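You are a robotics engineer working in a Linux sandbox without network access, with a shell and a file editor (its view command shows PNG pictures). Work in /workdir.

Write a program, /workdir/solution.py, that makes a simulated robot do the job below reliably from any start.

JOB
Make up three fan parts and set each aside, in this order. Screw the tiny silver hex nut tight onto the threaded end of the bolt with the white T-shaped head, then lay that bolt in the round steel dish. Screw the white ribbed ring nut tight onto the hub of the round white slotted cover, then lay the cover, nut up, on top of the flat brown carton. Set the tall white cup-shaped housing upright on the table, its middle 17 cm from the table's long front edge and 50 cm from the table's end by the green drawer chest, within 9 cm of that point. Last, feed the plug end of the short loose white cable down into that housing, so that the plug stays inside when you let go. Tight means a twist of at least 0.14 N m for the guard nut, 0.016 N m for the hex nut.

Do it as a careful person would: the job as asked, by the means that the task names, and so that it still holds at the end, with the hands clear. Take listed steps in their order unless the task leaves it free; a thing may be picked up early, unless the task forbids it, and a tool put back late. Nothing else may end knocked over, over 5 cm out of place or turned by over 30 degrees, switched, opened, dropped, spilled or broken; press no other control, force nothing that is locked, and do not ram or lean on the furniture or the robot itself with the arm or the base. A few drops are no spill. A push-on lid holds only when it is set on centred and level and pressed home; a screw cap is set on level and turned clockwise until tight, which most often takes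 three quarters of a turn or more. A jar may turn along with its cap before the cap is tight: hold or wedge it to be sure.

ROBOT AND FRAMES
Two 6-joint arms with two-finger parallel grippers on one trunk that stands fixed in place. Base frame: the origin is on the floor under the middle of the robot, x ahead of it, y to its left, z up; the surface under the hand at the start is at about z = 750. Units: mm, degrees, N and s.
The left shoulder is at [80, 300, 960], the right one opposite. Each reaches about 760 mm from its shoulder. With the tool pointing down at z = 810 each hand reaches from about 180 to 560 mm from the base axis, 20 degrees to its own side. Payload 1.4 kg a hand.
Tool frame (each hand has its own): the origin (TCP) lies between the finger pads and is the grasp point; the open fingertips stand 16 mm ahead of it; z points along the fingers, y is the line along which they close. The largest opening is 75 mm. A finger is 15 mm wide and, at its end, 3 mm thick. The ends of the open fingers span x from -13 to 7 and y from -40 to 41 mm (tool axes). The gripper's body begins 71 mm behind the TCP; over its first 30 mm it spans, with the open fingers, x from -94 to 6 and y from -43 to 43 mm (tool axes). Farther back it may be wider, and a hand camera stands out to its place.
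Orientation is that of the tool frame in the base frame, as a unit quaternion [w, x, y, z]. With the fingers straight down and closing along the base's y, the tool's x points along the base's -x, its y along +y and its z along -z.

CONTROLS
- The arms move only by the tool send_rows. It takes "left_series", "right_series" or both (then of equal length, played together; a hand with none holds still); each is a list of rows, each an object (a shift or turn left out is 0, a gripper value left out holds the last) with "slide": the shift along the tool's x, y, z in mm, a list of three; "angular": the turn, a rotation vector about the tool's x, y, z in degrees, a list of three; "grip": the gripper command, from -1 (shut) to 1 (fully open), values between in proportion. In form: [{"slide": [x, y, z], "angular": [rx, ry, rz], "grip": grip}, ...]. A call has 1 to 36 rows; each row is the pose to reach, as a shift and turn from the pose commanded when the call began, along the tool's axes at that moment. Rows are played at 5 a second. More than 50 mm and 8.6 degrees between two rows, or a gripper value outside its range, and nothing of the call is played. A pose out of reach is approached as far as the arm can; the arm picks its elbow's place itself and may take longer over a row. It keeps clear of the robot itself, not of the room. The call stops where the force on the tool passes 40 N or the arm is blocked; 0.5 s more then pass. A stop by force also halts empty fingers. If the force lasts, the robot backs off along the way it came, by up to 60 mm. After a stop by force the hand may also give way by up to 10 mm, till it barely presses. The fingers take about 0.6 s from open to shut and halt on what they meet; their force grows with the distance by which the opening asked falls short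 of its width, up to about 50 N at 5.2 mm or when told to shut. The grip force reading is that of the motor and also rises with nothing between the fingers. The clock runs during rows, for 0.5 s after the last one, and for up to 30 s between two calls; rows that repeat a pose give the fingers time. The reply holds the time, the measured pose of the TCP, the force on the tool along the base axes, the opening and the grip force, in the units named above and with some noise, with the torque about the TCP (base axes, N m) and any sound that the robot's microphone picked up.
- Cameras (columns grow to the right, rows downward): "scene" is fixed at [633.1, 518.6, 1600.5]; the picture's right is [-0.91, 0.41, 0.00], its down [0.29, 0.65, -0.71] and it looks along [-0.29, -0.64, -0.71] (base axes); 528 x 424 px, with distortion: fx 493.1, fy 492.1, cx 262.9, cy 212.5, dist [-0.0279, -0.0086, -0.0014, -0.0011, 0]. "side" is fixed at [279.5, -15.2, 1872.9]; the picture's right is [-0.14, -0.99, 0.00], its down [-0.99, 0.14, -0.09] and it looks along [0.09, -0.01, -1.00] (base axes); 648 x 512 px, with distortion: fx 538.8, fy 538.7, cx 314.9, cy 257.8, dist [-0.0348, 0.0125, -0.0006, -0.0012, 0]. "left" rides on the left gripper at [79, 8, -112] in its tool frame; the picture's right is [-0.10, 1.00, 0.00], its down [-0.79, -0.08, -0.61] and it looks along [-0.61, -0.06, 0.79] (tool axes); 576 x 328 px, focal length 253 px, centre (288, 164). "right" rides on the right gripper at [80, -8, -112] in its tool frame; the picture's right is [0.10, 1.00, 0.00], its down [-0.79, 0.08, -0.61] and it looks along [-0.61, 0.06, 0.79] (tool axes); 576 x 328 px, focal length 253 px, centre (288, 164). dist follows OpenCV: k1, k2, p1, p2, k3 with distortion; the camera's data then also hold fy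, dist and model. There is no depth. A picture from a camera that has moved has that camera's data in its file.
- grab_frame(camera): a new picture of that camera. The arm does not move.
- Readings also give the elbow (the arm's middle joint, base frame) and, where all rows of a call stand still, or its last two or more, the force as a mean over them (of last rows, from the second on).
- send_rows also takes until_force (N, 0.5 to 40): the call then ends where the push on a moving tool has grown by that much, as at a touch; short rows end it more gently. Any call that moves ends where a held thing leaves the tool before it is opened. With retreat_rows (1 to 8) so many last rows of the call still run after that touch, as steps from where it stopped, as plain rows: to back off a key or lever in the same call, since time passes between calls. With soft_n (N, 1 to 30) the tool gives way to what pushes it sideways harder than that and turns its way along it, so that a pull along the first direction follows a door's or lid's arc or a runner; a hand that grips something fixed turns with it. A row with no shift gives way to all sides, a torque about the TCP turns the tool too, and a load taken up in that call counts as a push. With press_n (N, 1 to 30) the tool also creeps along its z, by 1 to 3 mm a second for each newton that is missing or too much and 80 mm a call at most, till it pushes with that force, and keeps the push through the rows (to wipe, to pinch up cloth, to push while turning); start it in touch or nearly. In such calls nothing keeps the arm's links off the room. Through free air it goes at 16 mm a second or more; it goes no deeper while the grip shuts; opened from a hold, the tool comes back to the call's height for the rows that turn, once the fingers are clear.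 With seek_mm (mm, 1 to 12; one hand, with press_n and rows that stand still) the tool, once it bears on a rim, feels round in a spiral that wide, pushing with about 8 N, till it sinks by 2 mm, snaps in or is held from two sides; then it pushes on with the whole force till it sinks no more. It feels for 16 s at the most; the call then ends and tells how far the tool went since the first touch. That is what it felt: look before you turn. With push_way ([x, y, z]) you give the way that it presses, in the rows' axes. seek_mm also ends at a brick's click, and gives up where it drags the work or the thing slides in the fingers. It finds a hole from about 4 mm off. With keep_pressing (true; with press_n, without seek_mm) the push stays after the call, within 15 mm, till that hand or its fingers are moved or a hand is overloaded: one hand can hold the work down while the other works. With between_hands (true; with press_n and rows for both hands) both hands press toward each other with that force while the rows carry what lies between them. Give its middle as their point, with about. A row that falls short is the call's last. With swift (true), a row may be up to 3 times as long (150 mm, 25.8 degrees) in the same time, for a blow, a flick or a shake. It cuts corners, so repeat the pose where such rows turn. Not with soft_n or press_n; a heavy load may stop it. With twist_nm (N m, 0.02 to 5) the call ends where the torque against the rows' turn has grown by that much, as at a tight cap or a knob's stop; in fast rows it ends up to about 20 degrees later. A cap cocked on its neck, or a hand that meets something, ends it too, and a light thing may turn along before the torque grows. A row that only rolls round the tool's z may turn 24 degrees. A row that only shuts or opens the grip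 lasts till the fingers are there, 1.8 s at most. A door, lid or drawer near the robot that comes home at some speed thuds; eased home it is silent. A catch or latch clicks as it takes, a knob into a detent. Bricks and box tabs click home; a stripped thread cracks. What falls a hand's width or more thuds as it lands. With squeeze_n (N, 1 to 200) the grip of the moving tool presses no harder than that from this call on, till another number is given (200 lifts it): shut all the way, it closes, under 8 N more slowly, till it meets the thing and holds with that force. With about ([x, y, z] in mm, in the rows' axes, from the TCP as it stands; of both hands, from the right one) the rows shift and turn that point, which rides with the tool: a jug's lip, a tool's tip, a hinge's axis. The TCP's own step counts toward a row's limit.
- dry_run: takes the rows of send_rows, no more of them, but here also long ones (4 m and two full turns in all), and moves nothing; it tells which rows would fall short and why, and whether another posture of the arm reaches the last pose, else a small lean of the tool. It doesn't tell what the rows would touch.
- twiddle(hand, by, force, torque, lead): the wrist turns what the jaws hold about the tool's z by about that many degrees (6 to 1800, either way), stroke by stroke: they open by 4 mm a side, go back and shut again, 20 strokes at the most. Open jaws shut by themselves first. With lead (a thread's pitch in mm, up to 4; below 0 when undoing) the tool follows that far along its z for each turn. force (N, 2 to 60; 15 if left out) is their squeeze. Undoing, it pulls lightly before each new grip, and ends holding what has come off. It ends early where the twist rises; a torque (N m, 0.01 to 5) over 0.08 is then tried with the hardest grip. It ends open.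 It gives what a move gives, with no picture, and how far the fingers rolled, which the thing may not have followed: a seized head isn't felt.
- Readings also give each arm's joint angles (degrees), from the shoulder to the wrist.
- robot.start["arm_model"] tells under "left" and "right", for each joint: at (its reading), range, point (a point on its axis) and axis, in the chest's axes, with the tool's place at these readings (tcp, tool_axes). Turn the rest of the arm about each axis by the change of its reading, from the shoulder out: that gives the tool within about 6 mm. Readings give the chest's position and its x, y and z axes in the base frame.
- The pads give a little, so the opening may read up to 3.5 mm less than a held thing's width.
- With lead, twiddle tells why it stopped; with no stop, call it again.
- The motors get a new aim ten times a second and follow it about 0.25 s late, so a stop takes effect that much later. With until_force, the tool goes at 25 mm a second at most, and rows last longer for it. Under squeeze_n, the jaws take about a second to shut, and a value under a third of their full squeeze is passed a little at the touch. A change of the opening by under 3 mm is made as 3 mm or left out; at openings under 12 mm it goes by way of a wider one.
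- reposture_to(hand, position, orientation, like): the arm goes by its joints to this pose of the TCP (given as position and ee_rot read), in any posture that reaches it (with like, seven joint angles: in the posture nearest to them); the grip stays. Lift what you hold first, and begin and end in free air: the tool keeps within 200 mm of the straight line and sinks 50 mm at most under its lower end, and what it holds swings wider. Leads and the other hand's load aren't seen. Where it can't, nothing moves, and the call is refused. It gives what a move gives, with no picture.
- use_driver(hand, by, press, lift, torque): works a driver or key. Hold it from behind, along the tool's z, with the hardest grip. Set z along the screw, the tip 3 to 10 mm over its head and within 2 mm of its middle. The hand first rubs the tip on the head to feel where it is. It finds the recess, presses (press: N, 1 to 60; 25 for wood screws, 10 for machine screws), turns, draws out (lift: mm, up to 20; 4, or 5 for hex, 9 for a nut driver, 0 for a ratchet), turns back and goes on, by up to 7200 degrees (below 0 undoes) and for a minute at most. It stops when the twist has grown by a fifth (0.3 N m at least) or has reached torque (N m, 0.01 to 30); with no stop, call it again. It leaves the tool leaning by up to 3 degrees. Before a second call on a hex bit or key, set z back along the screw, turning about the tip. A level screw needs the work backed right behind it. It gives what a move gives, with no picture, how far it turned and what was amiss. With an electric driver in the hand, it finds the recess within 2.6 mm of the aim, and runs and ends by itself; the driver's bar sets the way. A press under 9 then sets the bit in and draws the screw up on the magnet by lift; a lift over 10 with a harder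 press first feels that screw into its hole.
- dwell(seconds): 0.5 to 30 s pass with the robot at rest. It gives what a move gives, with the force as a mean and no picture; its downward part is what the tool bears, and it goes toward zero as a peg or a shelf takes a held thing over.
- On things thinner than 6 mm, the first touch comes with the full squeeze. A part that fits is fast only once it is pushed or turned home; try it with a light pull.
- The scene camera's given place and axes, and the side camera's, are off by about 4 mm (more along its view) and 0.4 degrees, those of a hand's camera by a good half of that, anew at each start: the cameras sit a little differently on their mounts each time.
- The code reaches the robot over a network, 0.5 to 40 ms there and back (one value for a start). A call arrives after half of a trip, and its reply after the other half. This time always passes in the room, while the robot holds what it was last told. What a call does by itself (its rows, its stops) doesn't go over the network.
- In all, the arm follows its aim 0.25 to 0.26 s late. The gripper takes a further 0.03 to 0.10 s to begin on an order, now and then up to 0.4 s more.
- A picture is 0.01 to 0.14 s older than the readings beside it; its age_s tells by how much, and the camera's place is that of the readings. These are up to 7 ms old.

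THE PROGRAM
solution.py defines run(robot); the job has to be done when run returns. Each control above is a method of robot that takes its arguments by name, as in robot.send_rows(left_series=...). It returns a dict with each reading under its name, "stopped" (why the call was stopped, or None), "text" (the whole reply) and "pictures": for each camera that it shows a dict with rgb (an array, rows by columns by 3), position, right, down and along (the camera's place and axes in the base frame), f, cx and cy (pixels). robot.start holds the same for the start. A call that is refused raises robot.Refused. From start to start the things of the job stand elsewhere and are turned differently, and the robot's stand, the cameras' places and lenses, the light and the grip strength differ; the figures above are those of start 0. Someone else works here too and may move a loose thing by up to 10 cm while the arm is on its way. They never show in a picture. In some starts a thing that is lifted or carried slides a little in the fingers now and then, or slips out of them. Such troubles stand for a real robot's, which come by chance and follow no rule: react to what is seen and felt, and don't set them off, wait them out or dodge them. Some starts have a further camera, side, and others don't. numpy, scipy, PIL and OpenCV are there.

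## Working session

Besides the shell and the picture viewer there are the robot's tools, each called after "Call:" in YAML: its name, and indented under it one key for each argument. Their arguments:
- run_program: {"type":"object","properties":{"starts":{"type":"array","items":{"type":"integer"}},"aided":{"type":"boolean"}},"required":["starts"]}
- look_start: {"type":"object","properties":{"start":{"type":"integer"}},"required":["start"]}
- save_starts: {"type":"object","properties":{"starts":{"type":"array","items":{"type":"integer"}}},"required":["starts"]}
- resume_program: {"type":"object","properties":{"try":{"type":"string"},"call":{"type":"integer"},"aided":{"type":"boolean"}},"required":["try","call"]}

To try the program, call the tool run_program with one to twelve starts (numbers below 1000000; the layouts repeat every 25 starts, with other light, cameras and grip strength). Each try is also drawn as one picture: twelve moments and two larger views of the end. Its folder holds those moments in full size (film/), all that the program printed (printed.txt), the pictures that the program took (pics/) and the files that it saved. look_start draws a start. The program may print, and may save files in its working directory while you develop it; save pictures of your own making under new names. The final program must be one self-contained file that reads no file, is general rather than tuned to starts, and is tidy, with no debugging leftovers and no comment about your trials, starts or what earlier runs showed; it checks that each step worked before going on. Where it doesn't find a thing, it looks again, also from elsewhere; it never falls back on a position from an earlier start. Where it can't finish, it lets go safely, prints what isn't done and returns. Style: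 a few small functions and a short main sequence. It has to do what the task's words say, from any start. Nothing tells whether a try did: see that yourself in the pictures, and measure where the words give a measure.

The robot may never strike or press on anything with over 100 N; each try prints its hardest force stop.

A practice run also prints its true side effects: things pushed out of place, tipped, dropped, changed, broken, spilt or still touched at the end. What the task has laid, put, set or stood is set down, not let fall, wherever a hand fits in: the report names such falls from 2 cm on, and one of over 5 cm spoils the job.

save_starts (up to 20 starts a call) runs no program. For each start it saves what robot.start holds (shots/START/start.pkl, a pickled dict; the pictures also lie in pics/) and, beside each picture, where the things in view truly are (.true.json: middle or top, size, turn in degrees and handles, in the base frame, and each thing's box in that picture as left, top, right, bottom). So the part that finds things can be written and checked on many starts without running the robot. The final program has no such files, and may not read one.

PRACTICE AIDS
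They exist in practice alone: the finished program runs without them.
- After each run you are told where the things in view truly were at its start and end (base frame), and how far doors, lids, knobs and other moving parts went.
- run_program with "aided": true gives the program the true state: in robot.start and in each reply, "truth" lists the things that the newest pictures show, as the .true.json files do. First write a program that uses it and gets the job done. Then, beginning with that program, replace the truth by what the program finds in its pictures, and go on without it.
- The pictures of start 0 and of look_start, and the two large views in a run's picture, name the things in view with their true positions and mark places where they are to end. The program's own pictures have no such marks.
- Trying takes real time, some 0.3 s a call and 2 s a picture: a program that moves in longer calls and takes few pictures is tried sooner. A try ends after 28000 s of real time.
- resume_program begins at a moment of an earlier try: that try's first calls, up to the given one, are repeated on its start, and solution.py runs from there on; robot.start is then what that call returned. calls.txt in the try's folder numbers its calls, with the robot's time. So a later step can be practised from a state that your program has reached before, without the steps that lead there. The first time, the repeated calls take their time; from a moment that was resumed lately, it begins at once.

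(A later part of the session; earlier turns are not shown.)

```bash
cd /workdir/dev; cat move.py
```

```text
# ---------------------------------------------------------------- the bench and the things on it

# x, y (for the left arm), z, yaw, lean ahead, lean aside
SURVEY = [(300, 300, 965, 0, 0, 0), (250, 330, 965, -85, 0, 0), (330, 130, 965, -90, 0, 10), (260, 110, 965, -10, 0, 0),
          (340, 160, 965, 60, 0, -10), (430, 140, 965, 10, 15, -15), (420, 330, 965, -80, 0, 20), (200, 150, 965, -40, 0, 10),
          (280, 200, 920, -25, 0, 35), (250, 130, 920, -40, 0, -35), (400, 60, 965, -120, 0, 50), (400, 60, 965, 45, 0, -50),
          (220, 100, 955, -60, -15, 0), (400, 200, 1040, -15, 25, 0)]
SEARCH_ORDER = [CARTON, HOUSING, COVER, DISH, RING_NUT, BOLT, HEX_NUT, CABLE]
BEAM = (145, 450, 855)  # how far it reaches ahead, aside and up


def park(arm):
    rest = pose([230, arm.side * 420, 965], downward(arm.side * 30))
    if norm(gap(rest, arm.tool)) > 25:
        arm.travel(rest)


def survey_views(arm, stations, picture):
    views = []
    for x, y, z, yaw, ahead, aside in stations:
        frame = pose([x, arm.side * y, z], downward(arm.side * yaw, ahead, arm.side * aside))
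        if arm.solve(frame) is not None:
            arm.travel(frame)
            views.append(picture(arm))
    park(arm)
    return views


class Bench:
    """The two arms, the table's edges, and the places where the things were last seen."""

    def __init__(self, robot):
        self.robot, self.places, self.front, self.end, self.cable = robot, {}, 0, None, np.zeros((0, 3))
        self.hex_turned = self.ring_turned = None  # degrees since the thread caught
        self.arms = self.left, self.right = Arm(self, "left"), Arm(self, "right")

    def survey(self):
        for arm in self.arms:
            arm.glide(shifted(arm.tool, 80 * UP))
            arm.travel(pose([480, arm.side * 300, 1000], downward(0, 60)))
            sight_fingers(arm)
            park(arm)
        views = survey_views(self.right, SURVEY, View) + survey_views(self.left, SURVEY, View)
        self.grain = calibrate(self.arms, views)
        self.front, self.end = table_corner(views)
        log('edges', self.front, self.end)  #DEV
        for kind in SEARCH_ORDER:
            self.notice(kind, views, *WORK_AREA)

    def room(self, points):
        """How far points are from the table, the things on it and the beam that carries the arms."""
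        distances = [points[:, 2] - TABLE, norm(np.maximum(abs(points) - BEAM, 0), axis=1)]
        for kind, place in self.places.items():
            above = points[:, 2] - (kind.bulk[3] + place[2, 3] - kind.height)
            distances.append(np.hypot(beside(kind, place, points), np.maximum(above, 0)))
        return np.min(distances, 0)

    def spots(self, kind, wish, margin=20):
        """Free places on the table for a thing, the nearest to a wished one first."""
        points = level_grid(wish[:2], 240, 20, kind.height).reshape(-1, 3)
        room = [beside(other, place, points) for other, place in self.places.items() if other is not kind]
        room += [points[:, 0] - self.front] + [norm((points - point)[:, :2], axis=1) for point in self.cable]
        points = points[np.min(room, 0) > kind.bulk[2] + margin]
        return points[np.argsort(norm(points[:, :2] - wish[:2], axis=1))]

    def search(self, arm, kind):
        """Look for a thing all over this arm's half of the table."""
        park(arm.other)
        return self.notice(kind, survey_views(arm, SURVEY[:8] + SURVEY[-1:], located_view), *WORK_AREA)

    def place_of(self, kind):
        """Where a thing was last seen; if it is lost, the free arms search for it."""
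        if kind not in self.places and not any(self.search(arm, kind) for arm in (self.right, self.left) if not arm.load):
            raise Trouble(f"the {kind.name} is not to be found")
        return self.places[kind]

    def notice(self, kind, views, centre, half=125):
        """Note where the views show a thing: not where a bigger one stands, and rather where it was than elsewhere."""
        def doubt(points):
            taken = [beside(other, self.places[other], points) < 8 for other in SEARCH_ORDER[:min(SEARCH_ORDER.index(kind), 3)]
                     if other in self.places]
            moved = norm(points[:, :2] - self.places[kind][:2, 3], axis=1) > 12 * kind.step if kind in self.places else 0
            return sum(taken, np.zeros(len(points))) + 0.12 * moved
        if kind is CABLE:
            self.cable = trace_cable(views, centre, half, self.front)
            place = pose(self.cable.mean(0)) if len(self.cable) else None
        else:
            place = find(kind, views, centre, half, doubt)
        if place is not None:
            self.places[kind] = place
        return place is not None


def beside(kind, place, points):
    """How far points are from a thing, seen from above."""
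    (x, y, _), (length, width, radius, _) = abs(apply(inverse(place), points)).T, kind.bulk
    return np.maximum(np.hypot(np.maximum(x - length, 0), np.maximum(y - width, 0)) - radius, 0)


def first_clear(arm, frames, heights=(0,), whole=False, least=6):
    """The first of these poses which the arm can take, at each height above it, without touching anything."""
    for frame in frames:
        postures = (arm.solve(shifted(frame, height * UP)) for height in heights)
        if all(angles is not None and arm.clearance(angles, whole) > least and not arm.meets_body(angles) for angles in postures):
            return frame
    return None


def look_from(arm, point, swerve=0, distance=150):
    """A picture taken with the fingers pointing at a place."""
    frames = (pose(point, downward(arm.outward(pose(point)) + swerve, lean)) @ pose([0.27 * back, 0, -back])
              for lean in range(-10, 71, 10) for back in (distance, distance + 60))
    frame = first_clear(arm, frames, whole=True, least=30)
    if frame is None:
        return []
    arm.travel(frame)
    return [located_view(arm)]


def look_at(arm, kind):
    """Look where a thing is now: from one side, from more sides, and at last all over the table."""
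    bench, views = arm.bench, []
    point = bench.place_of(kind)[:3, 3]
    for swerve in (0, 45, -45):
        views += look_from(arm, point, swerve, 260 if kind in (CARTON, CABLE) else 150)
        if views and bench.notice(kind, views, point):
            return bench.places[kind]
    del bench.places[kind]
    return bench.place_of(kind)


# ---------------------------------------------------------------- picking up and setting down

# height of the pads, opening before, least and most opening when held, step between the yaws that suit
Grip = namedtuple("Grip", "height opening least most step")
GRIPS = {BOLT: Grip(758, 52, 28, 36, 180), HEX_NUT: Grip(752, 26, 8, 12.5, 60), RING_NUT: Grip(759, 70, 38, 52, 22.5),
         COVER: Grip(779, 72, 20, 52, 15), HOUSING: Grip(878, 44, 1.0, 12, 10), CABLE: Grip(753, 32, 1.0, 14, 180)}
PAD = np.array([2.5, 0, 10])
HOVER = 60
Load = namedtuple("Load", "kind held grasp bulk")


def grasps(arm, kind, place, lean):
    """Tool poses that grip a thing, the handiest first."""
    grip, yaw, outward = GRIPS[kind], bearing(place[:3, 0]), arm.outward(place)
    yaws = wrapped(np.arange(0, 360, grip.step) + yaw + 30 * (kind is HEX_NUT) - outward) + outward
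    for way in sorted(yaws, key=lambda way: abs(way - outward))[:7]:
        point = np.r_[place[:2, 3], grip.height + place[2, 3] - kind.height]
        if kind is not HOUSING:
            yield pose(point, downward(way, lean)) @ pose(-PAD)
        for side in (90, -90) if kind is HOUSING else ():
            if 55 < abs(wrapped(way + side - yaw)) < 130:  # plain wall, away from the bulge and the notch
                yield pose(point + 58 * heading(way + side), downward(way, lean)) @ pose(-PAD)


def releases(arm, place, grasp, target):
    """Tool poses that set a thing, gripped so, down at a point."""
    for swerve in (0, 25, -25, 50, -50, 80, -80, 105, -105):
        spin = arm.outward(pose(target)) + swerve - bearing(-grasp[:3, 0])
        yield pose(target, turn([0, 0, spin])) @ pose(-place[:3, 3]) @ grasp


def upright_grasp(arm, kind, place):
    """A grasp with the fingers straight down; a bolt's shank points away from the camera."""
    frames = (frame for frame in grasps(arm, kind, place, 0) if kind is not BOLT or frame[:3, 0] @ place[:3, 0] < 0)
    return first_clear(arm, frames, (HOVER, -8))


def land(arm, grasp, tolerance):
    """Come down onto a grasp; where the joints' friction leaves the hand beside it, do so again with an offset."""
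    offset = -1.5 * heading(arm.outward(grasp))
    arm.glide(shifted(grasp, 15 * UP), 15)
    for _ in range(3):
        arm.settle(shifted(grasp, offset + 7 * UP), tolerance / 2, 2)
        arm.glide(shifted(grasp, offset - 5 * UP), 3)
        miss = gap(grasp, arm.tool)[:3]
        log('landed', miss)  #DEV
        if norm(miss[:2]) < tolerance:
            break
        offset = offset + miss * [0.7, 0.7, 0]


def hover(arm, frame, opening):
    """Go above a pose; an empty hand that leans stays back a little, so that its camera sees the place."""
    above = shifted(frame, HOVER * UP)
    back = None if arm.load else first_clear(arm, [shifted(above, -HOVER * frame[:3, 2] * [1, 1, 0])])
    arm.travel(above if back is None else back, opening)


def approach(bench, kind, plan):
    """Hover over the pose that the plan gives for a thing's place, till a close look confirms that place.

    The plan returns an arm, a pose and whatever else; so does this, with the pose corrected."""
    for _ in range(6):
        before = bench.place_of(kind)
        arm, frame, *rest = plan(before)
        park(arm.other)
        hover(arm, frame, None if arm.load else 75)
        if not bench.notice(kind, [located_view(arm)], before[:3, 3]):
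            look_at(arm, kind)
            continue
        place = bench.places[kind]
        spin = wrapped(bearing(place[:3, 0]) - bearing(before[:3, 0])) if kind is BOLT else 0
        if norm(place[:3, 3] - before[:3, 3]) < 10 and abs(spin) < 12:
            return arm, pose(place[:3, 3], turn([0, 0, spin])) @ pose(-before[:3, 3]) @ frame, *rest
        if kind is HOUSING:
            look_at(arm, kind)
    raise Trouble(f"the {kind.name} does not keep its place")


def pick_up(arm, kind, grasp):
    """Grip a thing, which the fingers centre between them, and lift it."""
    grip, place = GRIPS[kind], arm.bench.places[kind]
    arm.grip(grip.opening)
    land(arm, grasp, 2.5 if kind is HEX_NUT else 4)
    arm.grip(0, squeeze_n=200)
    log('holding', kind.name, arm.opening)  #DEV
    if not grip.least < arm.opening < grip.most:
        raise Trouble(f"the fingers missed the {kind.name}")
    held = inverse(arm.tool) @ place
    held[1, 3] *= kind is HOUSING
    outline = [np.r_[(place[:3, 3] + kind.bulk[2] * heading(way))[:2], z] for way in range(0, 360, 30) for z in (TABLE, kind.bulk[3])]
    arm.load = Load(kind, held, arm.tool, np.c_[apply(inverse(arm.tool), outline), np.zeros(len(outline))])
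    del arm.bench.places[kind]
    if kind is RING_NUT:
        held[0, 3] = seen_in_hand(arm, kind, [View(arm)])[0]
    arm.glide(shifted(grasp, HOVER * UP), 12)


def seen_in_hand(arm, kind, views):
    """Where pictures show the middle of a held thing, in the tool's axes."""
    for view in views:
        view.camera, view.clear = arm.load.grasp @ arm.mount, np.ones_like(view.clear)
    place = find(kind._replace(least=kind.least / 2), views, (arm.load.grasp @ arm.load.held)[:3, 3], 6 * kind.step + 2)
    if place is None:
        raise Trouble(f"the {kind.name} is not to be seen between the fingers")
    return apply(inverse(arm.load.grasp), place[:3, 3])


def lay_down(arm, release):
    """From above, lower what the hand holds until it rests, let go and lift the hand clear."""
    kind, rest = arm.load.kind, release @ arm.load.held
    arm.glide(shifted(release, 14 * UP), 12)
    arm.glide(shifted(release, -8 * UP), 3)
    log('set down', kind.name, gap(release, arm.tool), arm.force)  #DEV
    arm.glide(shifted(release, -2 * UP))
    arm.bench.places[kind], arm.load = pose(rest[:3, 3], turn([0, 0, bearing(rest[:3, 0])])), None
    arm.grip(min(arm.opening + 20, 75))
    arm.glide(shifted(release, HOVER * UP), 12)


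def set_down(arm, release):
    arm.travel(shifted(release, HOVER * UP))
    lay_down(arm, release)


def find_release(arm, place, grasp, targets, suits):
    frames = (frame for target in targets for frame in releases(arm, place, grasp, target))
    return first_clear(arm, (frame for frame in frames if suits(frame @ inverse(grasp) @ place)), (HOVER, -8))


def put_aside(arm, wish=None):
    """Set what the hand holds down on a free spot, by default near where it came from."""
    if arm.load:
        kind, held, grasp, _ = arm.load
        spots = arm.bench.spots(kind, grasp[:3, 3] if wish is None else wish)[:60:4]
        release = find_release(arm, grasp @ held, grasp, spots, lambda place: True)
        set_down(arm, grasp if release is None else release)


def move(bench, kind, targets, suits=lambda place: True):
    """Take a thing to one of the targets, with either hand, as upright as the reach allows."""
    def plan(place):
        arms = sorted((arm for arm in bench.arms if not arm.load), key=lambda arm: norm(place[:3, 3] - arm.points[0]))
        for lean, arm in product(range(0, 56 if kind is HOUSING else 36, 11), arms):
            grasp = first_clear(arm, grasps(arm, kind, place, lean), (HOVER, -8))
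            release = None if grasp is None else find_release(arm, place, grasp, targets, suits)
            if release is not None:
                return arm, grasp, release
        raise Unreachable(f"no arm can move the {kind.name} there")
    arm, grasp, release = approach(bench, kind, plan)
    pick_up(arm, kind, grasp)
    set_down(arm, shifted(release, (arm.load.grasp - grasp)[2, 3] * UP))
    return arm


def bring_near(arm, kind, suits):
    """Move a thing to the nearest free spot at which it suits this arm."""
    bench, place = arm.bench, arm.bench.place_of(kind)
    wish = arm.points[0] + min(norm(place[:2, 3] - arm.points[0, :2]), 400) * heading(arm.outward(place))
    handy = pose(axes=turn([0, 0, arm.outward(place)]))
    spots = (spot for spot in bench.spots(kind, wish) if suits(shifted(handy, spot)))
    move(bench, kind, list(islice(spots, 0, 12, 4)), suits)


def take(arm, kind):
    """Pick a thing up with the fingers straight down; bring it within reach first if need be."""
    def plan(place):
        grasp = upright_grasp(arm, kind, place)
        if grasp is None:
            raise Unreachable(f"the {kind.name} is out of the {arm.name} arm's reach")
        return arm, grasp
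    try:
        _, grasp = approach(arm.bench, kind, plan)
    except Unreachable:
        bring_near(arm, kind, lambda place: upright_grasp(arm, kind, place) is not None)
        _, grasp = approach(arm.bench, kind, plan)
    pick_up(arm, kind, grasp)
```

```bash
cd /workdir/dev; cat job.py
```

```text
# ---------------------------------------------------------------- the hex nut and the bolt

SHANK = np.array([[36, 0, -8], [9, 0, -5.2]])  # its tip, and its root near the head, in the lying bolt's axes
NUT_PADS = np.array([2.5, 0, 11])              # where the nut's lower face is between the fingers while it is run down
FIRST_ROLL, LAST_ROLL = -80, 100


def axis_frame(arm, tip, root):
    """A frame at the tip of a thread, z into it, turned so that the arm can roll far both ways."""
    z, x = (root - tip) / norm(root - tip), -heading(arm.outward(pose(tip)))
    y = np.cross(z, x) / norm(np.cross(z, x))
    return pose(tip, np.c_[np.cross(y, z), y, z])


def on_axis(axis, point, height, roll):
    """The tool pose that puts one of its points on a thread's axis, at a height above the tip."""
    return axis @ pose([0, 0, -height], turn([0, 0, roll])) @ pose(-np.asarray(point))


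def can_roll(arm, axis, heights, least=12):
    frames = [on_axis(axis, NUT_PADS, height, roll) for height in heights for roll in range(FIRST_ROLL, LAST_ROLL + 1, 45)]
    return all(first_clear(arm, [frame], least=least) is not None for frame in frames)


def roll_about(arm, axis):
    return bearing(axis[:3, :3].T @ arm.aimed[:3, 0])


def roll_to(arm, axis, point, height, start, end, pace=8):
    rolls = np.linspace(start, end, int(abs(end - start) / pace) + 2)[1:]
    arm.play(arm.trace([on_axis(axis, point, height, roll) for roll in rolls]))


def present_bolt(bench):
    """Hold the bolt, shank up, where the right hand can work on it."""
    left, right = bench.arms
    for inward, y, z, lean in product((70, 40, 0), (-120, -150, -180), (870, 890), (80, 72)):
        point = np.array([bench.front + inward, y, z])
        frame = pose(point, downward(left.outward(pose(point)), lean))
        axis = axis_frame(right, *apply(frame @ left.load.held, SHANK))
        if first_clear(left, [frame], (0, -15), least=12) is not None and can_roll(right, axis, (40, -15)):
            log('station', point, lean)  #DEV
            left.travel(frame)
            return left.settle(frame, 5, 1)
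    raise Trouble("there is no room to put the nut on")


def sight_shank(bench, point):
    """Find the shank's axis from several sides, and the views that it took."""
    left, right = bench.arms
    ends, views = apply(left.tool @ left.load.held, SHANK), []
    for roll in (100, 50, -50, 0):
        right.travel(on_axis(axis_frame(right, *ends), point, 32, roll))
        views.append(View(right))
    pixels = np.array([shank_pixels(view, ends) for view in views])
    tip, root = (crossing(views, pixels[:, end], [1, 1, 1, 4]) for end in (0, 1))
    log('shank', tip - ends[0], norm(tip - root), np.degrees((root - tip) / norm(root - tip) - (ends[1] - ends[0]) / 27.1), [v.pixels(tip) - p[0] for v, p in zip(views, pixels)])  #DEV
    if norm(tip - ends[0]) > 20 or not 20 < norm(tip - root) < 36:
        raise Trouble("the bolt's shank is not where it should be")
    return inverse(left.tool) @ axis_frame(right, tip, root), views


def start_hex_nut(bench):
    """Set the nut on the shank, turn it back and then on, and pull to feel that it has caught."""
    left, right = bench.arms
    shank, views = sight_shank(bench, [2.5, 0, 16])
    nut = seen_in_hand(right, NUT_FACE, views) * [1, 0, 1] + [0, 0, 5]
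    axis = left.tool @ shank
    def apart():
        return -apply(inverse(left.tool @ shank) @ right.tool, nut)[2]
    right.settle(on_axis(axis, nut, 7, 0), 1.0)
    log('nut', nut, right.load.held[:3, 3], apply(inverse(left.tool @ shank) @ right.tool, nut))  #DEV
    right.glide(on_axis(axis, nut, -9, 0), 2.5)
    log('pressed', apply(inverse(left.tool @ shank) @ right.tool, nut), tr('hex nut'), tr('wing bolt'))  #DEV
    roll_to(right, axis, nut, -9, 0, FIRST_ROLL)
    roll_to(right, axis, nut, -9, FIRST_ROLL, LAST_ROLL)
    pressed = apart()
    log('turned', apply(inverse(left.tool @ shank) @ right.tool, nut), tr('hex nut'), tr('wing bolt'))  #DEV
    right.glide(on_axis(axis, nut, 14, LAST_ROLL), 3)
    log('pulled', apply(inverse(left.tool @ shank) @ right.tool, nut), tr('hex nut'), tr('wing bolt'))  #DEV
    if apart() - pressed > 5:
        right.glide(on_axis(axis, nut, 32, LAST_ROLL), 10)
        raise Trouble("the hex nut did not catch")
    right.glide(on_axis(axis, nut, -3, LAST_ROLL), 3)
    right.load, bench.hex_turned = None, 0
    return shank


def turn_hex_nut(bench, shank):
    """Give the nut half a turn. A tight nut stays behind, and its corners prise the fingers apart: returns if it did."""
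    left, right = bench.arms
    right.grip(28)
    axis, height = left.tool @ shank, -1 - min(bench.hex_turned / 360, 6)
    roll = roll_about(right, axis)
    right.play(right.line(on_axis(axis, NUT_PADS, 20, roll), 12))
    roll_to(right, axis, NUT_PADS, 20, roll, FIRST_ROLL)
    right.settle(on_axis(axis, NUT_PADS, 12, FIRST_ROLL), 2, 2)
    if bench.hex_turned % 720 == 0: View(right)  #DEV
    lowered = right.line(on_axis(axis, NUT_PADS, height, FIRST_ROLL), 5)
    right.play(lowered + right.wiggle(lowered[-1], 0.8, 4))
    right.grip(0, squeeze_n=25)
    log('regrip', bench.hex_turned, right.opening, apply(inverse(left.tool @ shank) @ right.tool, NUT_PADS), tr('hex nut'), tr('wing bolt'))  #DEV
    if not 7.5 < right.opening < 13:
        raise Trouble("the fingers missed the hex nut on the bolt")
    step, narrowest = 180 if bench.hex_turned < 1600 else 15, right.opening
    for roll in range(FIRST_ROLL, LAST_ROLL, step):
        roll_to(right, axis, NUT_PADS, height, roll, roll + step, 6)
        bench.hex_turned, narrowest = bench.hex_turned + step, min(narrowest, right.opening)
        if step < 180: log('    ', bench.hex_turned, right.opening, round(right.moment @ axis[:3, 2], 2), tr('hex nut'))  #DEV
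        if step < 180 and right.opening > narrowest + 0.5:
            return True
    return False


def fit_hex_nut(bench):
    left, right = bench.arms
    take(left, BOLT)
    if bench.hex_turned is None:
        take(right, HEX_NUT)
    park(right)
    present_bolt(bench)
    shank = start_hex_nut(bench) if bench.hex_turned is None else sight_shank(bench, NUT_PADS)[0]
    for _ in range(20):
        if turn_hex_nut(bench, shank) and turn_hex_nut(bench, shank):
            back_off(right)
            log('done', tr('hex nut'), tr('wing bolt'))  #DEV
            return
    raise Trouble("the hex nut does not get tight")


def back_off(arm):
    """Open the fingers and draw the hand back."""
    arm.grip(min(arm.opening + 22, 75))
    here = arm.aimed
    ways = [here @ pose([0, 0, -50]), shifted(here, 50 * UP), here @ pose([0, 0, -25]), here]
    arm.glide(next((frame for frame in ways if arm.solve(frame, arm.angles, 0.4) is not None), here), 12)


def bolt_in_dish(arm):
    dish = look_at(arm, DISH)
    log('contrast', contrast_in_dish(View(arm), dish))  #DEV
    return contrast_in_dish(View(arm), dish) > 0.45


def lay_bolt_in_dish(bench):
    left, right = bench.arms
    far = [norm(bench.place_of(DISH)[:2, 3] - arm.points[0, :2]) for arm in bench.arms]
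    arm = left if far[0] < max(670, far[1]) else right
    if not left.load and bolt_in_dish(arm):
        return
    if not arm.load:
        park(arm)
        put_aside(arm.other, np.array([bench.front + 60, -60]))
        take(arm, BOLT)
    lowest = np.vstack([apply(arm.load.held, list(product((-5, 7, 36), (0,), (-11, 1)))), [[7, 0, 16], [-2, 0, 16]]])
    def release(dish, lean, swerve):
        yaw = arm.outward(dish) + swerve
        axes = downward(yaw, lean)
        middle = axes @ apply(arm.load.held, [14, 0, -6]) + (6 + lean / 5) * heading(yaw)
        return pose(np.r_[(dish[:3, 3] - middle)[:2], TABLE + 9 - (lowest @ axes[2]).min()], axes)
    def plan(dish):
        frames = (release(dish, lean, swerve) for lean in range(0, 56, 5) for swerve in (0, 20, -20))
        frame = first_clear(arm, frames, (HOVER, -8), least=3)
        if frame is None:
            raise Unreachable("the dish is out of reach")
        return arm, frame
    lay_down(*approach(bench, DISH, plan))
    if not bolt_in_dish(arm):
        raise Trouble("the bolt is not to be seen in the dish")


# ---------------------------------------------------------------- the ring nut and the cover

def hub_axis(arm, cover):
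    tip = np.r_[cover[:2, 3], 780]
    return axis_frame(arm, tip, tip - UP)


def workable(arm, cover):
    return can_roll(arm, hub_axis(arm, cover), (50, 0)) and can_roll(arm, hub_axis(arm, cover), (-52,), -99)


def over_hub(arm, point, roll):
    """Hover over the cover with a point of the tool on the hub's axis. Returns that axis."""
    def plan(cover):
        if not workable(arm, cover):
            raise Unreachable("there is no room to turn the ring nut")
        return arm, on_axis(hub_axis(arm, cover), point, -12, roll)
    approach(arm.bench, COVER, plan)
    return hub_axis(arm, arm.bench.places[COVER])


def cover_below(view, axis):
    cover = find(COVER._replace(least=0.4), [view], axis[:3, 3], 30)
    if cover is None:
        raise Trouble("the cover is not under the hand")
    return cover


def start_ring_nut(bench):
    """Set the nut on the hub, give it half a turn, and lift it to see that the cover comes along."""
    arm = bench.right
    nut = apply(arm.load.held, [0, 0, TABLE - RING_NUT.height])
    axis = over_hub(arm, nut, FIRST_ROLL)
    def st(t): log(t, apply(inverse(axis) @ arm.tool, nut), arm.force, round(arm.moment[2], 2), tr('guard nut'), tr('front cover'))  #DEV
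    arm.settle(on_axis(axis, nut, 8, FIRST_ROLL), 1.2)
    st('above')  #DEV
    arm.settle(on_axis(axis, nut, -7, FIRST_ROLL), tries=1)
    st('on')  #DEV
    arm.glide(on_axis(axis, nut, -16, FIRST_ROLL), 4)
    roll_to(arm, axis, nut, -16, FIRST_ROLL, LAST_ROLL)
    st('turned')  #DEV
    arm.glide(on_axis(axis, nut, -5, LAST_ROLL), 6)
    resting = View(arm)
    arm.glide(on_axis(axis, nut, 22, LAST_ROLL), 6)
    lifted = View(arm)
    st('lifted')  #DEV
    lifted.camera = resting.camera
    if norm(gap(cover_below(resting, axis), cover_below(lifted, axis))) > 4:
        arm.glide(on_axis(axis, nut, 45, LAST_ROLL), 10)
        raise Trouble("the ring nut did not catch")
    arm.glide(on_axis(axis, nut, -10, LAST_ROLL), 4)
    arm.load, bench.ring_turned = None, 0


def press_down(arm, axis, height, force):
    """Push on the gripped nut with about this force. Returns the height that it took to aim at."""
    idle = arm.force[2]
    for depth in range(14, 50, 5):
        arm.glide(on_axis(axis, PAD, height - depth, FIRST_ROLL), 5)
        if arm.force[2] - idle > force:
            break
    return height - depth


def run_ring_nut_down(bench):
    """Turn the nut on by half turns, pressing so that the table holds the cover, until the twist is well over tight."""
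    arm = bench.right
    for _ in range(10):
        arm.grip(72)
        axis, height = hub_axis(arm, bench.places[COVER]), 4 - min(bench.ring_turned / 120, 5)
        roll_to(arm, axis, PAD, height + 4, LAST_ROLL, FIRST_ROLL - 8)
        roll_to(arm, axis, PAD, height + 4, FIRST_ROLL - 8, FIRST_ROLL)
        idle = arm.moment[2]
        bench.places[COVER] = cover_below(View(arm), axis)
        axis = hub_axis(arm, bench.places[COVER])
        arm.settle(on_axis(axis, PAD, height, FIRST_ROLL), tries=1)
        arm.grip(0, squeeze_n=200)
        log('regrip', bench.ring_turned, arm.opening, idle, apply(inverse(axis) @ arm.tool, PAD), tr('guard nut'), tr('front cover'))  #DEV
        if not 38 < arm.opening < 52:
            raise Trouble("the fingers missed the ring nut on the hub")
        pressed, twists = press_down(arm, axis, height, 11 if bench.ring_turned < 500 else 18), [0]
        for roll in range(FIRST_ROLL, LAST_ROLL, 30):
            roll_to(arm, axis, PAD, pressed, roll, roll + 30)
            bench.ring_turned += 30
            twists.append(arm.moment[2] - idle)
            log('   ', bench.ring_turned, round(twists[-1], 2), pressed, arm.force, tr('guard nut'), tr('front cover'))  #DEV
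            if bench.ring_turned > 640 and min(twists[-2:]) > 0.2:
                return arm.glide(on_axis(axis, PAD, height, roll + 30), 8)
        arm.glide(on_axis(axis, PAD, height, LAST_ROLL), 8)
    raise Trouble("the ring nut does not get tight")


def fit_ring_nut(bench):
    arm = bench.right
    park(bench.left)
    look_at(arm, HOUSING)
    if not workable(arm, look_at(arm, COVER)):
        bring_near(arm, COVER, lambda cover: workable(arm, cover))
    if bench.ring_turned is None:
        take(arm, RING_NUT)
        start_ring_nut(bench)
    else:
        arm.glide(on_axis(over_hub(arm, PAD, LAST_ROLL), PAD, 8, LAST_ROLL), 10)
    run_ring_nut_down(bench)
    back_off(arm)


def lay_cover_on_carton(bench):
    park(bench.right)
    carton = look_at(bench.left, CARTON)
    targets = [apply(carton, [x, 0, COVER.height - TABLE]) for x in (0, -30, 30, -55, 55)]
    try:
        arm = move(bench, COVER, targets)
    except Unreachable:
        move(bench, COVER, bench.spots(COVER, np.array([bench.front + 90, 0]))[:12:4])
        arm = move(bench, COVER, targets)
    views = look_from(arm, bench.places[COVER][:3, 3])
    cover = find(COVER._replace(height=targets[0][2]), views, targets[0], 120)
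    if cover is None or beside(CARTON, carton, cover[None, :3, 3] + [[0, 30, 0], [0, -30, 0]]).max() > 0:
        bench.places[COVER][2, 3] = COVER.height
        raise Trouble("the cover is not on the carton")


# ---------------------------------------------------------------- the housing and the cable

def stand_housing(bench):
    goal = np.array([bench.front + 170, bench.end - 500])
    park(bench.left)
    if norm(look_at(bench.right, HOUSING)[:2, 3] - goal) > 72:
        spots = [spot for spot in bench.spots(HOUSING, goal, 8) if norm(spot[:2] - goal) < 56]
        arm = move(bench, HOUSING, spots[::3] or [np.r_[goal, HOUSING.height]])
        if norm(look_at(arm, HOUSING)[:2, 3] - goal) > 72:
            raise Trouble("the housing does not stand at its place")


PLUG_DROP = 155  # about how far the plug's tip hangs below fingers that hold the cable's other end


def cable_grasps(arm, picks):
    """Poses that grip the cable at one of these points of it, each with the cable's own pose there."""
    points = arm.bench.cable
    for pick, about, lean in product(picks, (180, 0), (0, 12, 24)):
        yaw = bearing(points[min(pick + 2, len(points) - 1)] - points[max(pick - 2, 0)])
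        place = pose(points[pick], turn([0, 0, yaw]))
        grasp = pose(points[pick], downward(yaw + about, lean)) @ pose(-PAD)
        if first_clear(arm, [grasp], (HOVER, -8)) is not None:
            yield grasp, place


def grip_cable(arm, grasp, place):
    hover(arm, grasp, GRIPS[CABLE].opening)
    grid = apply(place, level_grid((0, 0), (20, 34), 1, 0))
    across = slender(*located_view(arm).sample(grid, CABLE.layer), 19)[:, 14:27].mean(1)
    log('cable there', np.nonzero(across > 0.5)[0] - 34)  #DEV
    if across.max() < 0.5:
        raise Trouble("the cable is no longer where it was")
    aside = place[:3, 1] * min(np.nonzero(across > 0.5)[0] - 34, key=abs)
    grasp, place = shifted(grasp, aside), shifted(place, aside)
    land(arm, grasp, 4)
    arm.grip(0, squeeze_n=200)
    log('holding cable', arm.opening)  #DEV
    if not GRIPS[CABLE].least < arm.opening < GRIPS[CABLE].most:
        raise Trouble("the fingers missed the cable")
    arm.load = Load(CABLE, inverse(arm.tool) @ place, arm.tool, np.zeros((1, 4)))
    del arm.bench.places[CABLE]
    arm.bench.cable = np.zeros((0, 3))
    arm.glide(shifted(grasp, HOVER * UP), 12)


def lay_cable_out(arm):
    """Draw the cable, by its plug end, onto the open table."""
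    middle = np.array([arm.bench.front + 135, arm.bench.end - 790, CABLE.height])
    for grasp, place in cable_grasps(arm, range(3, min(len(arm.bench.cable), 19), 3)):
        frames = (pose(middle - 80 * heading(way), turn([0, 0, way])) @ inverse(place) @ grasp for way in (90, -90, 60, -60, 0))
        release = first_clear(arm, frames, (HOVER, -8))
        if release is not None:
            grip_cable(arm, grasp, place)
            set_down(arm, release)
            arm.bench.places[CABLE] = pose(middle)
            return
    raise Unreachable("the cable is out of reach")


def take_cable(arm):
    """Grip the cable near its bare end."""
    for _ in range(3):
        look_at(arm, CABLE)
        count = len(arm.bench.cable)
        for grasp, place in cable_grasps(arm, [count - 6] if count > CABLE_POINTS else []):
            return grip_cable(arm, grasp, place)
        lay_cable_out(arm)
    raise Trouble("the cable's end is not to be reached")


def dangling(arm, point, lean, roll):
    """The hand's pose at a point, rolled so that its camera sees what hangs from the fingers."""
    return pose(point, downward(arm.outward(pose(point)), lean) @ turn([0, 0, roll]))


def hanging_plug(views):
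    """Where the plug's tip hangs, in the tool's axes. The cable is what stays white while the table passes behind it."""
    masks = []
    for view in views:
        tool = view.camera @ inverse(view.arm.mount)
        grid = apply(pose(tool[:3, 3], turn([0, 0, view.arm.outward(tool)])), level_grid((0, 0), 115, 1, -PLUG_DROP))
        masks.append(cv2.dilate(slender(*view.sample(grid, CABLE.layer), 27), np.ones((9, 9))))
    count, labels, sizes, _ = cv2.connectedComponentsWithStats(np.min(masks, 0))
    if count < 2 or sizes[1:, cv2.CC_STAT_AREA].max() < 250:
        raise Trouble("the plug is not to be seen below the hand")
    points = grid[labels == 1 + sizes[1:, cv2.CC_STAT_AREA].argmax()]
    remote = norm(view.pixels(points) - view.pixels(tool[:3, 3]), axis=1)
    tip = points[remote > remote.max() - 8].mean(0)
    log('plug tip', len(points), tip, tool[:3, 3], tr('cable plug'))  #DEV
    return apply(inverse(tool), tip)


def steady_view(arm, frame):
    arm.travel(frame)
    arm.grip(0)
    return View(arm)


def lower_cable(arm, above, top):
    """Lower the plug into the housing, then the fingers to its mouth, and let go."""
    lows = (pose(np.r_[(3 * top + above[:3, 3])[:2] / 4, z], above[:3, :3]) for z in range(885, 940, 10))
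    low = first_clear(arm, lows)
    if low is None:
        raise Unreachable("the fingers don't get down to the housing")
    arm.glide(shifted(above, -110 * UP), 6)
    arm.glide(low, 6)
    log('low', arm.tool[:3, 3], arm.opening, tr('cable plug'))  #DEV
    if arm.opening < GRIPS[CABLE].least:
        raise Trouble("the cable has slipped from the fingers")
    arm.grip(30)
    arm.load = None
    arm.glide(shifted(low, 130 * UP), 10)


def feed_cable(bench):
    """Let the cable hang from its bare end, see where the plug is, and lower that to the housing's floor."""
    arm = bench.right
    stand_housing(bench)
    take_cable(arm)
    top, roll = np.r_[bench.places[HOUSING][:2, 3], HOUSING.bulk[3] + PLUG_DROP + 35], np.copysign(90, arm.angles[5])
    farthest = top + 40 * heading(arm.outward(pose(top)))
    lean = next((lean for lean in range(28, 66, 6) if arm.solve(dangling(arm, farthest, lean, roll)) is not None), 66)
    stations = [(bench.front + x, bench.end - y, top[2]) for x, y in ((150, 800), (110, 750), (150, 700))]
    tip = hanging_plug([steady_view(arm, dangling(arm, station, lean, roll)) for station in stations])
    axes = dangling(arm, top, lean, roll)[:3, :3]
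    offset = axes @ tip * [1, 1, 0]
    view = steady_view(arm, pose(top - offset, axes))
    log('over', lean, top, tr('cable plug'), tr('motor cowl'))  #DEV
    if bench.notice(HOUSING, [view], top) and norm(bench.places[HOUSING][:2, 3] - top[:2]) > 20:
        raise Trouble("the housing is no longer where it was")
    lower_cable(arm, pose(top - offset, axes), top)
    stand_housing(bench)
    if bench.notice(CABLE, [view for swerve in (45, -45, 0) for view in look_from(arm, np.r_[top[:2], TABLE], swerve, 260)], top):
        raise Trouble("the cable lies beside the housing")
    log('end', tr('cable plug'), tr('motor cowl'))  #DEV
    park(arm)


# ---------------------------------------------------------------- the job

def recover(bench):
    """After a mishap: note where a dropped thing may lie, set down what is still held and draw the hands back."""
    for arm in (bench.right, bench.left):
        if arm.load and arm.opening < GRIPS[arm.load.kind].least:
            kind, arm.load = arm.load.kind, None
            bench.places[kind] = pose(np.r_[arm.tool[:2, 3], kind.height])
        if not arm.load:
            back_off(arm)
    for arm in sorted((bench.right, bench.left), key=lambda arm: arm.load is not None):
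        put_aside(arm)
        park(arm)


def attempt(bench, step, tries=4):
    for _ in range(tries):
        try:
            step(bench)
            return True
        except (Trouble, bench.robot.Refused) as trouble:
            print(f"{step.__name__}: {trouble}")
            log('TROUBLE', step.__name__, trouble)  #DEV
        for _ in range(3):
            try:
                recover(bench)
                break
            except (Trouble, bench.robot.Refused) as trouble:
                print(f"recover: {trouble}")
                log('TROUBLE recover', trouble)  #DEV
    return False


STEPS = {fit_hex_nut: "screw the hex nut onto the bolt", lay_bolt_in_dish: "lay the bolt in the dish",
         fit_ring_nut: "screw the ring nut onto the cover", lay_cover_on_carton: "lay the cover on the carton",
         stand_housing: "stand the housing at its place", feed_cable: "feed the plug into the housing"}


def run(robot):
    bench = Bench(robot)
    left_to_do = dict(STEPS)
    if attempt(bench, Bench.survey, 2):
        for step in STEPS:
            if not attempt(bench, step):
                break
            del left_to_do[step]
    print("Not done: " + "; ".join(left_to_do.values()) if left_to_do else "The job is done.")
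```

```bash
cd /workdir/dev; cat wrap.py build.py ed.py t32.py t31.py t29.py pics.py; ls ../runs | tail -20
```

```text
# ---- development wrapper: record / replay
import pickle, os, time, zlib, sys
np.set_printoptions(precision=2, suppress=True, linewidth=170)
class Rec:
    def __init__(s, robot, replay=None, upto=0):
        s.robot=robot; s.calls=[]; s.old=None; s.upto=upto; s.n=0
        s.Refused=getattr(robot,'Refused',Exception)
        if replay:
            s.start,s.old=pickle.load(open(replay,'rb'))
        else: s.start=robot.start
        s.last=s.start; s.truth={}
    def __getattr__(s,name):
        def call(**kw):
            if s.old is not None and s.n<s.upto:
                n,k,d=s.old[s.n]
                assert n==name,('replay diverged',s.n,n,name)
            else:
                if s.robot is None: raise SystemExit('end of replay')
                d=getattr(s.robot,name)(**kw)
            s.n+=1; s.calls.append((name,kw,d))
            if 'time' in d: s.last=d
            for t in d.get('truth',[]) or []: s.truth[t['name']]=t
            return d
        return call
    def save(s): pickle.dump((s.start,s.calls),open('rec.pkl','wb'))
OUT=None; REC=None
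def log(*a):
    print(f'[{REC.n} {REC.last["time"]:.0f}s]',*a,file=OUT,flush=True)
def tr(name):
    t=REC.truth.get(name)
    return None if t is None else (t.get('centre',t.get('top')),t.get('yaw'),t.get('tilt'))
COVERS=[[343.0, -184.0], [359.0, -120.0], [346.0, -174.0], [350.0, -72.0], [351.0, -208.0], [401.0, -139.0], [485.0, -273.0], [327.0, -238.0], [439.0, -122.0], [410.0, -181.0], [313.0, -215.0], [388.0, -142.0], [482.0, -225.0], [361.0, -186.0], [390.0, -73.0], [439.0, -209.0], [387.0, -105.0], [289.0, -118.0], [356.0, -192.0], [408.0, -130.0], [407.0, -111.0], [479.0, -155.0], [280.0, -222.0], [381.0, -221.0], [315.0, -144.0]]
def layout():
    c=[t['centre'][:2] for t in REC.start['truth'] if t['name']=='front cover'][0];return int(norm(np.subtract(COVERS,c),axis=1).argmin())
_main=run
def run(robot):
    global OUT,REC
    OUT=open('out.txt','w') if robot is not None else sys.stdout
    REC=Rec(robot,*REPLAY)
    try: _main(REC)
    except Exception:
        import traceback;log(traceback.format_exc()[-1500:])
    finally:
        if robot is not None: REC.save()
import sys
# build.py part1,part2 [run upto]
parts=sys.argv[1].split(',')
rep=(f'/workdir/runs/{sys.argv[2]}/rec.pkl',int(sys.argv[3])) if len(sys.argv)>2 else ()
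src='\n\n'.join(open(f'/workdir/dev/{p}.py').read() for p in parts)+f'\nREPLAY={rep!r}\n'+open('/workdir/dev/wrap.py').read()
open('/workdir/solution.py','w').write(src)
def sub(f,a,b,n=1):
    s=open(f).read();assert s.count(a)>=1,(f,a);assert n==0 or s.count(a)==n,(f,a,s.count(a));open(f,'w').write(s.replace(a,b))
def cut(f,start,end,new):
    s=open(f).read();i=s.index(start);j=s.index(end,i) if end else len(s);open(f,'w').write(s[:i]+new+s[j:])
from t31 import *
import re,glob
g['log']=lambda *a:None
orig=g['top_view']
def variant(size):
    def tv(views,grid,layer):
        im,seen=orig(views,grid,'shade');n=int(size/(grid[0,1,0]-grid[0,0,0]))|1
        th=cv2.morphologyEx(np.where(seen,im,im.max()),cv2.MORPH_TOPHAT,np.ones((n,n)))
        return np.float32(np.clip(np.expm1(th)/2,0,1)*seen),seen
    return tv
def scores(kind,views,p,half,centre):
    out=[]
    for tv in(orig,variant({'bolt':30,'hex nut':22,'ring nut':56}[kind.name])):
        g['top_view']=tv
        s,y,q=best_match(kind,views,p,10,kind.step,np.arange(0,kind.period,10));s,y,q=best_match(kind,views,q,4*kind.step,kind.step/2,y+np.arange(-9,10,1.5))
        big=[k for k in(CARTON,HOUSING,COVER,DISH) if k in b.places][:3]
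        f=best_match(kind,views,centre,half,kind.step,np.arange(0,kind.period,10),lambda P:(norm(P[:,:2]-q[:2],axis=1)<25)*1.+sum(beside(k,b.places[k],P)<8 for k in big))
        out.append(f'{s:.2f}/{f[0]:.2f} {q[:2].round(1)}')
    g['top_view']=orig;return '  |  '.join(out)
for run in sys.argv[1:]:
    b,V=bench(run);L=open(f'/workdir/runs/{run}/out.txt').read()
    for kind in(BOLT,HEX_NUT,RING_NUT):
        p=b.places[kind][:3,3];print(run,kind.name[:4],'surv',scores(kind,V,p,WORK_AREA[1],WORK_AREA[0]))
        for m in [m for m in re.findall(r'\[(\d+) \d+s\] '+kind.name+r' \[',L) if int(m)>74][:1]:
            print(run,kind.name[:4],m.rjust(4),scores(kind,[view_at(b,run,int(m))],p,125,p))
from t21 import *
def bench(run):
    A,V,b0=cal(run);e,c,G=pickle.load(open(f'cal_{run}.pkl','rb'))
    b=Bench.__new__(Bench);b.robot=b0.robot;b.places={};b.front,b.end=b0.front,b0.end;b.cable=np.zeros((0,3));b.grain=G;b.arms=b.left,b.right=A['left'],A['right'];b.hex_turned=b.ring_turned=None
    for a in b.arms:a.bench=b;a.errors=e[a.name];a.fixes=[(v.angles,v.camera) for v in V if v.arm is a]
    for k in SEARCH_ORDER:b.notice(k,V,*WORK_AREA)
    return b,V
def view_at(b,run,call,locate=True):
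    st,calls=pickle.load(open(f'/workdir/runs/{run}/rec.pkl','rb'))
    d=[c[2] for c in calls[:call] if 'time' in c[2]][-1]
    for a in b.arms:a.note(d)
    b.robot.grab_frame=lambda camera:calls[call-1][2];a=getattr(b,calls[call-1][1]['camera'])
    return located_view(a) if locate else View(a)
if __name__=='__main__':
    b,V=bench('028_start111');print(V[-1].truth['steel screw dish'])
    b,V=bench('028_start122');v=view_at(b,'028_start122',76);p=b.places[BOLT][:3,3]
    for L in('white','shade'):find(BOLT._replace(layer=L),[v],p,10)
    b.notice(BOLT,[v],p)
    grid=level_grid(p[:2],60,.3,761);cv2.imwrite('/workdir/v/a.png',np.uint8(np.hstack([top_view([v],grid,'white')[0]*255,np.exp(top_view([v],grid,'shade')[0]).clip(0,255)])))
from t21 import *
g['tr']=lambda n:None
A,V,b=cal('025_start9');e,c,G=pickle.load(open('cal_025_start9.pkl','rb'))
A,V=replay_views(g,'025_start9',150);V=V[-3:]
for v in V:v.arm.bench.front=b.front;v.arm.errors=e['right'];v.camera=v.arm.true_pose(v.angles)@v.arm.mount
print(hanging_plug(V))
"pics.py run:call[,call..] ... [crop=x0,y0,x1,y1] [zoom=2] [cols=3] [g=0.7]  -> v/a.png ; negative numbers count pictures from the end; a-b ranges"
from off import *
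import cv2,numpy as np
o=dict(a.split('=') for a in sys.argv[1:] if '=' in a);ims=[];lab=[]
for a in sys.argv[1:]:
    if '=' in a: continue
    run,sel=a.split(':');start,calls=pickle.load(open(f'/workdir/runs/{run}/rec.pkl','rb'))
    P=[(i+1,k['camera'],d['pictures'][k['camera']]['rgb']) for i,(n,k,d) in enumerate(calls) if n=='grab_frame']
    if 'cam' in o:P=[p for p in P if p[1] in o['cam']]
    S=[]
    for t in sel.split(','):
        if t[0]=='-':S+=P[int(t):]
        elif '-' in t:lo,hi=map(int,t.split('-'));S+=[p for p in P if lo<=p[0]<=hi]
        else:S+=[p for p in P if p[0]==int(t)]
    for i,c,im in S:
        im=np.asarray(im,np.uint8)[:,:,::-1]
        if 'crop' in o:x0,y0,x1,y1=map(int,o['crop'].split(','));im=im[y0:y1,x0:x1]
        z=float(o.get('zoom',1));im=cv2.resize(im,None,fx=z,fy=z,interpolation=cv2.INTER_CUBIC if z>1 else cv2.INTER_AREA)
        ims.append(np.uint8(255*(im/255)**float(o.get('g',1))));lab.append(f'{run[9:]}:{i}{c[0]}')
cv2.imwrite('/workdir/v/a.png',mont(ims,min(len(ims),int(o.get('cols',3))),lab))
024_start9
025_start10
025_start14
025_start19
025_start3
025_start9
026_start0
026_start3
027_start10
027_start22
027_start3
027_start6
027_start7
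027_start9
028_start101
028_start108
028_start111
028_start113
028_start116
028_start122
```

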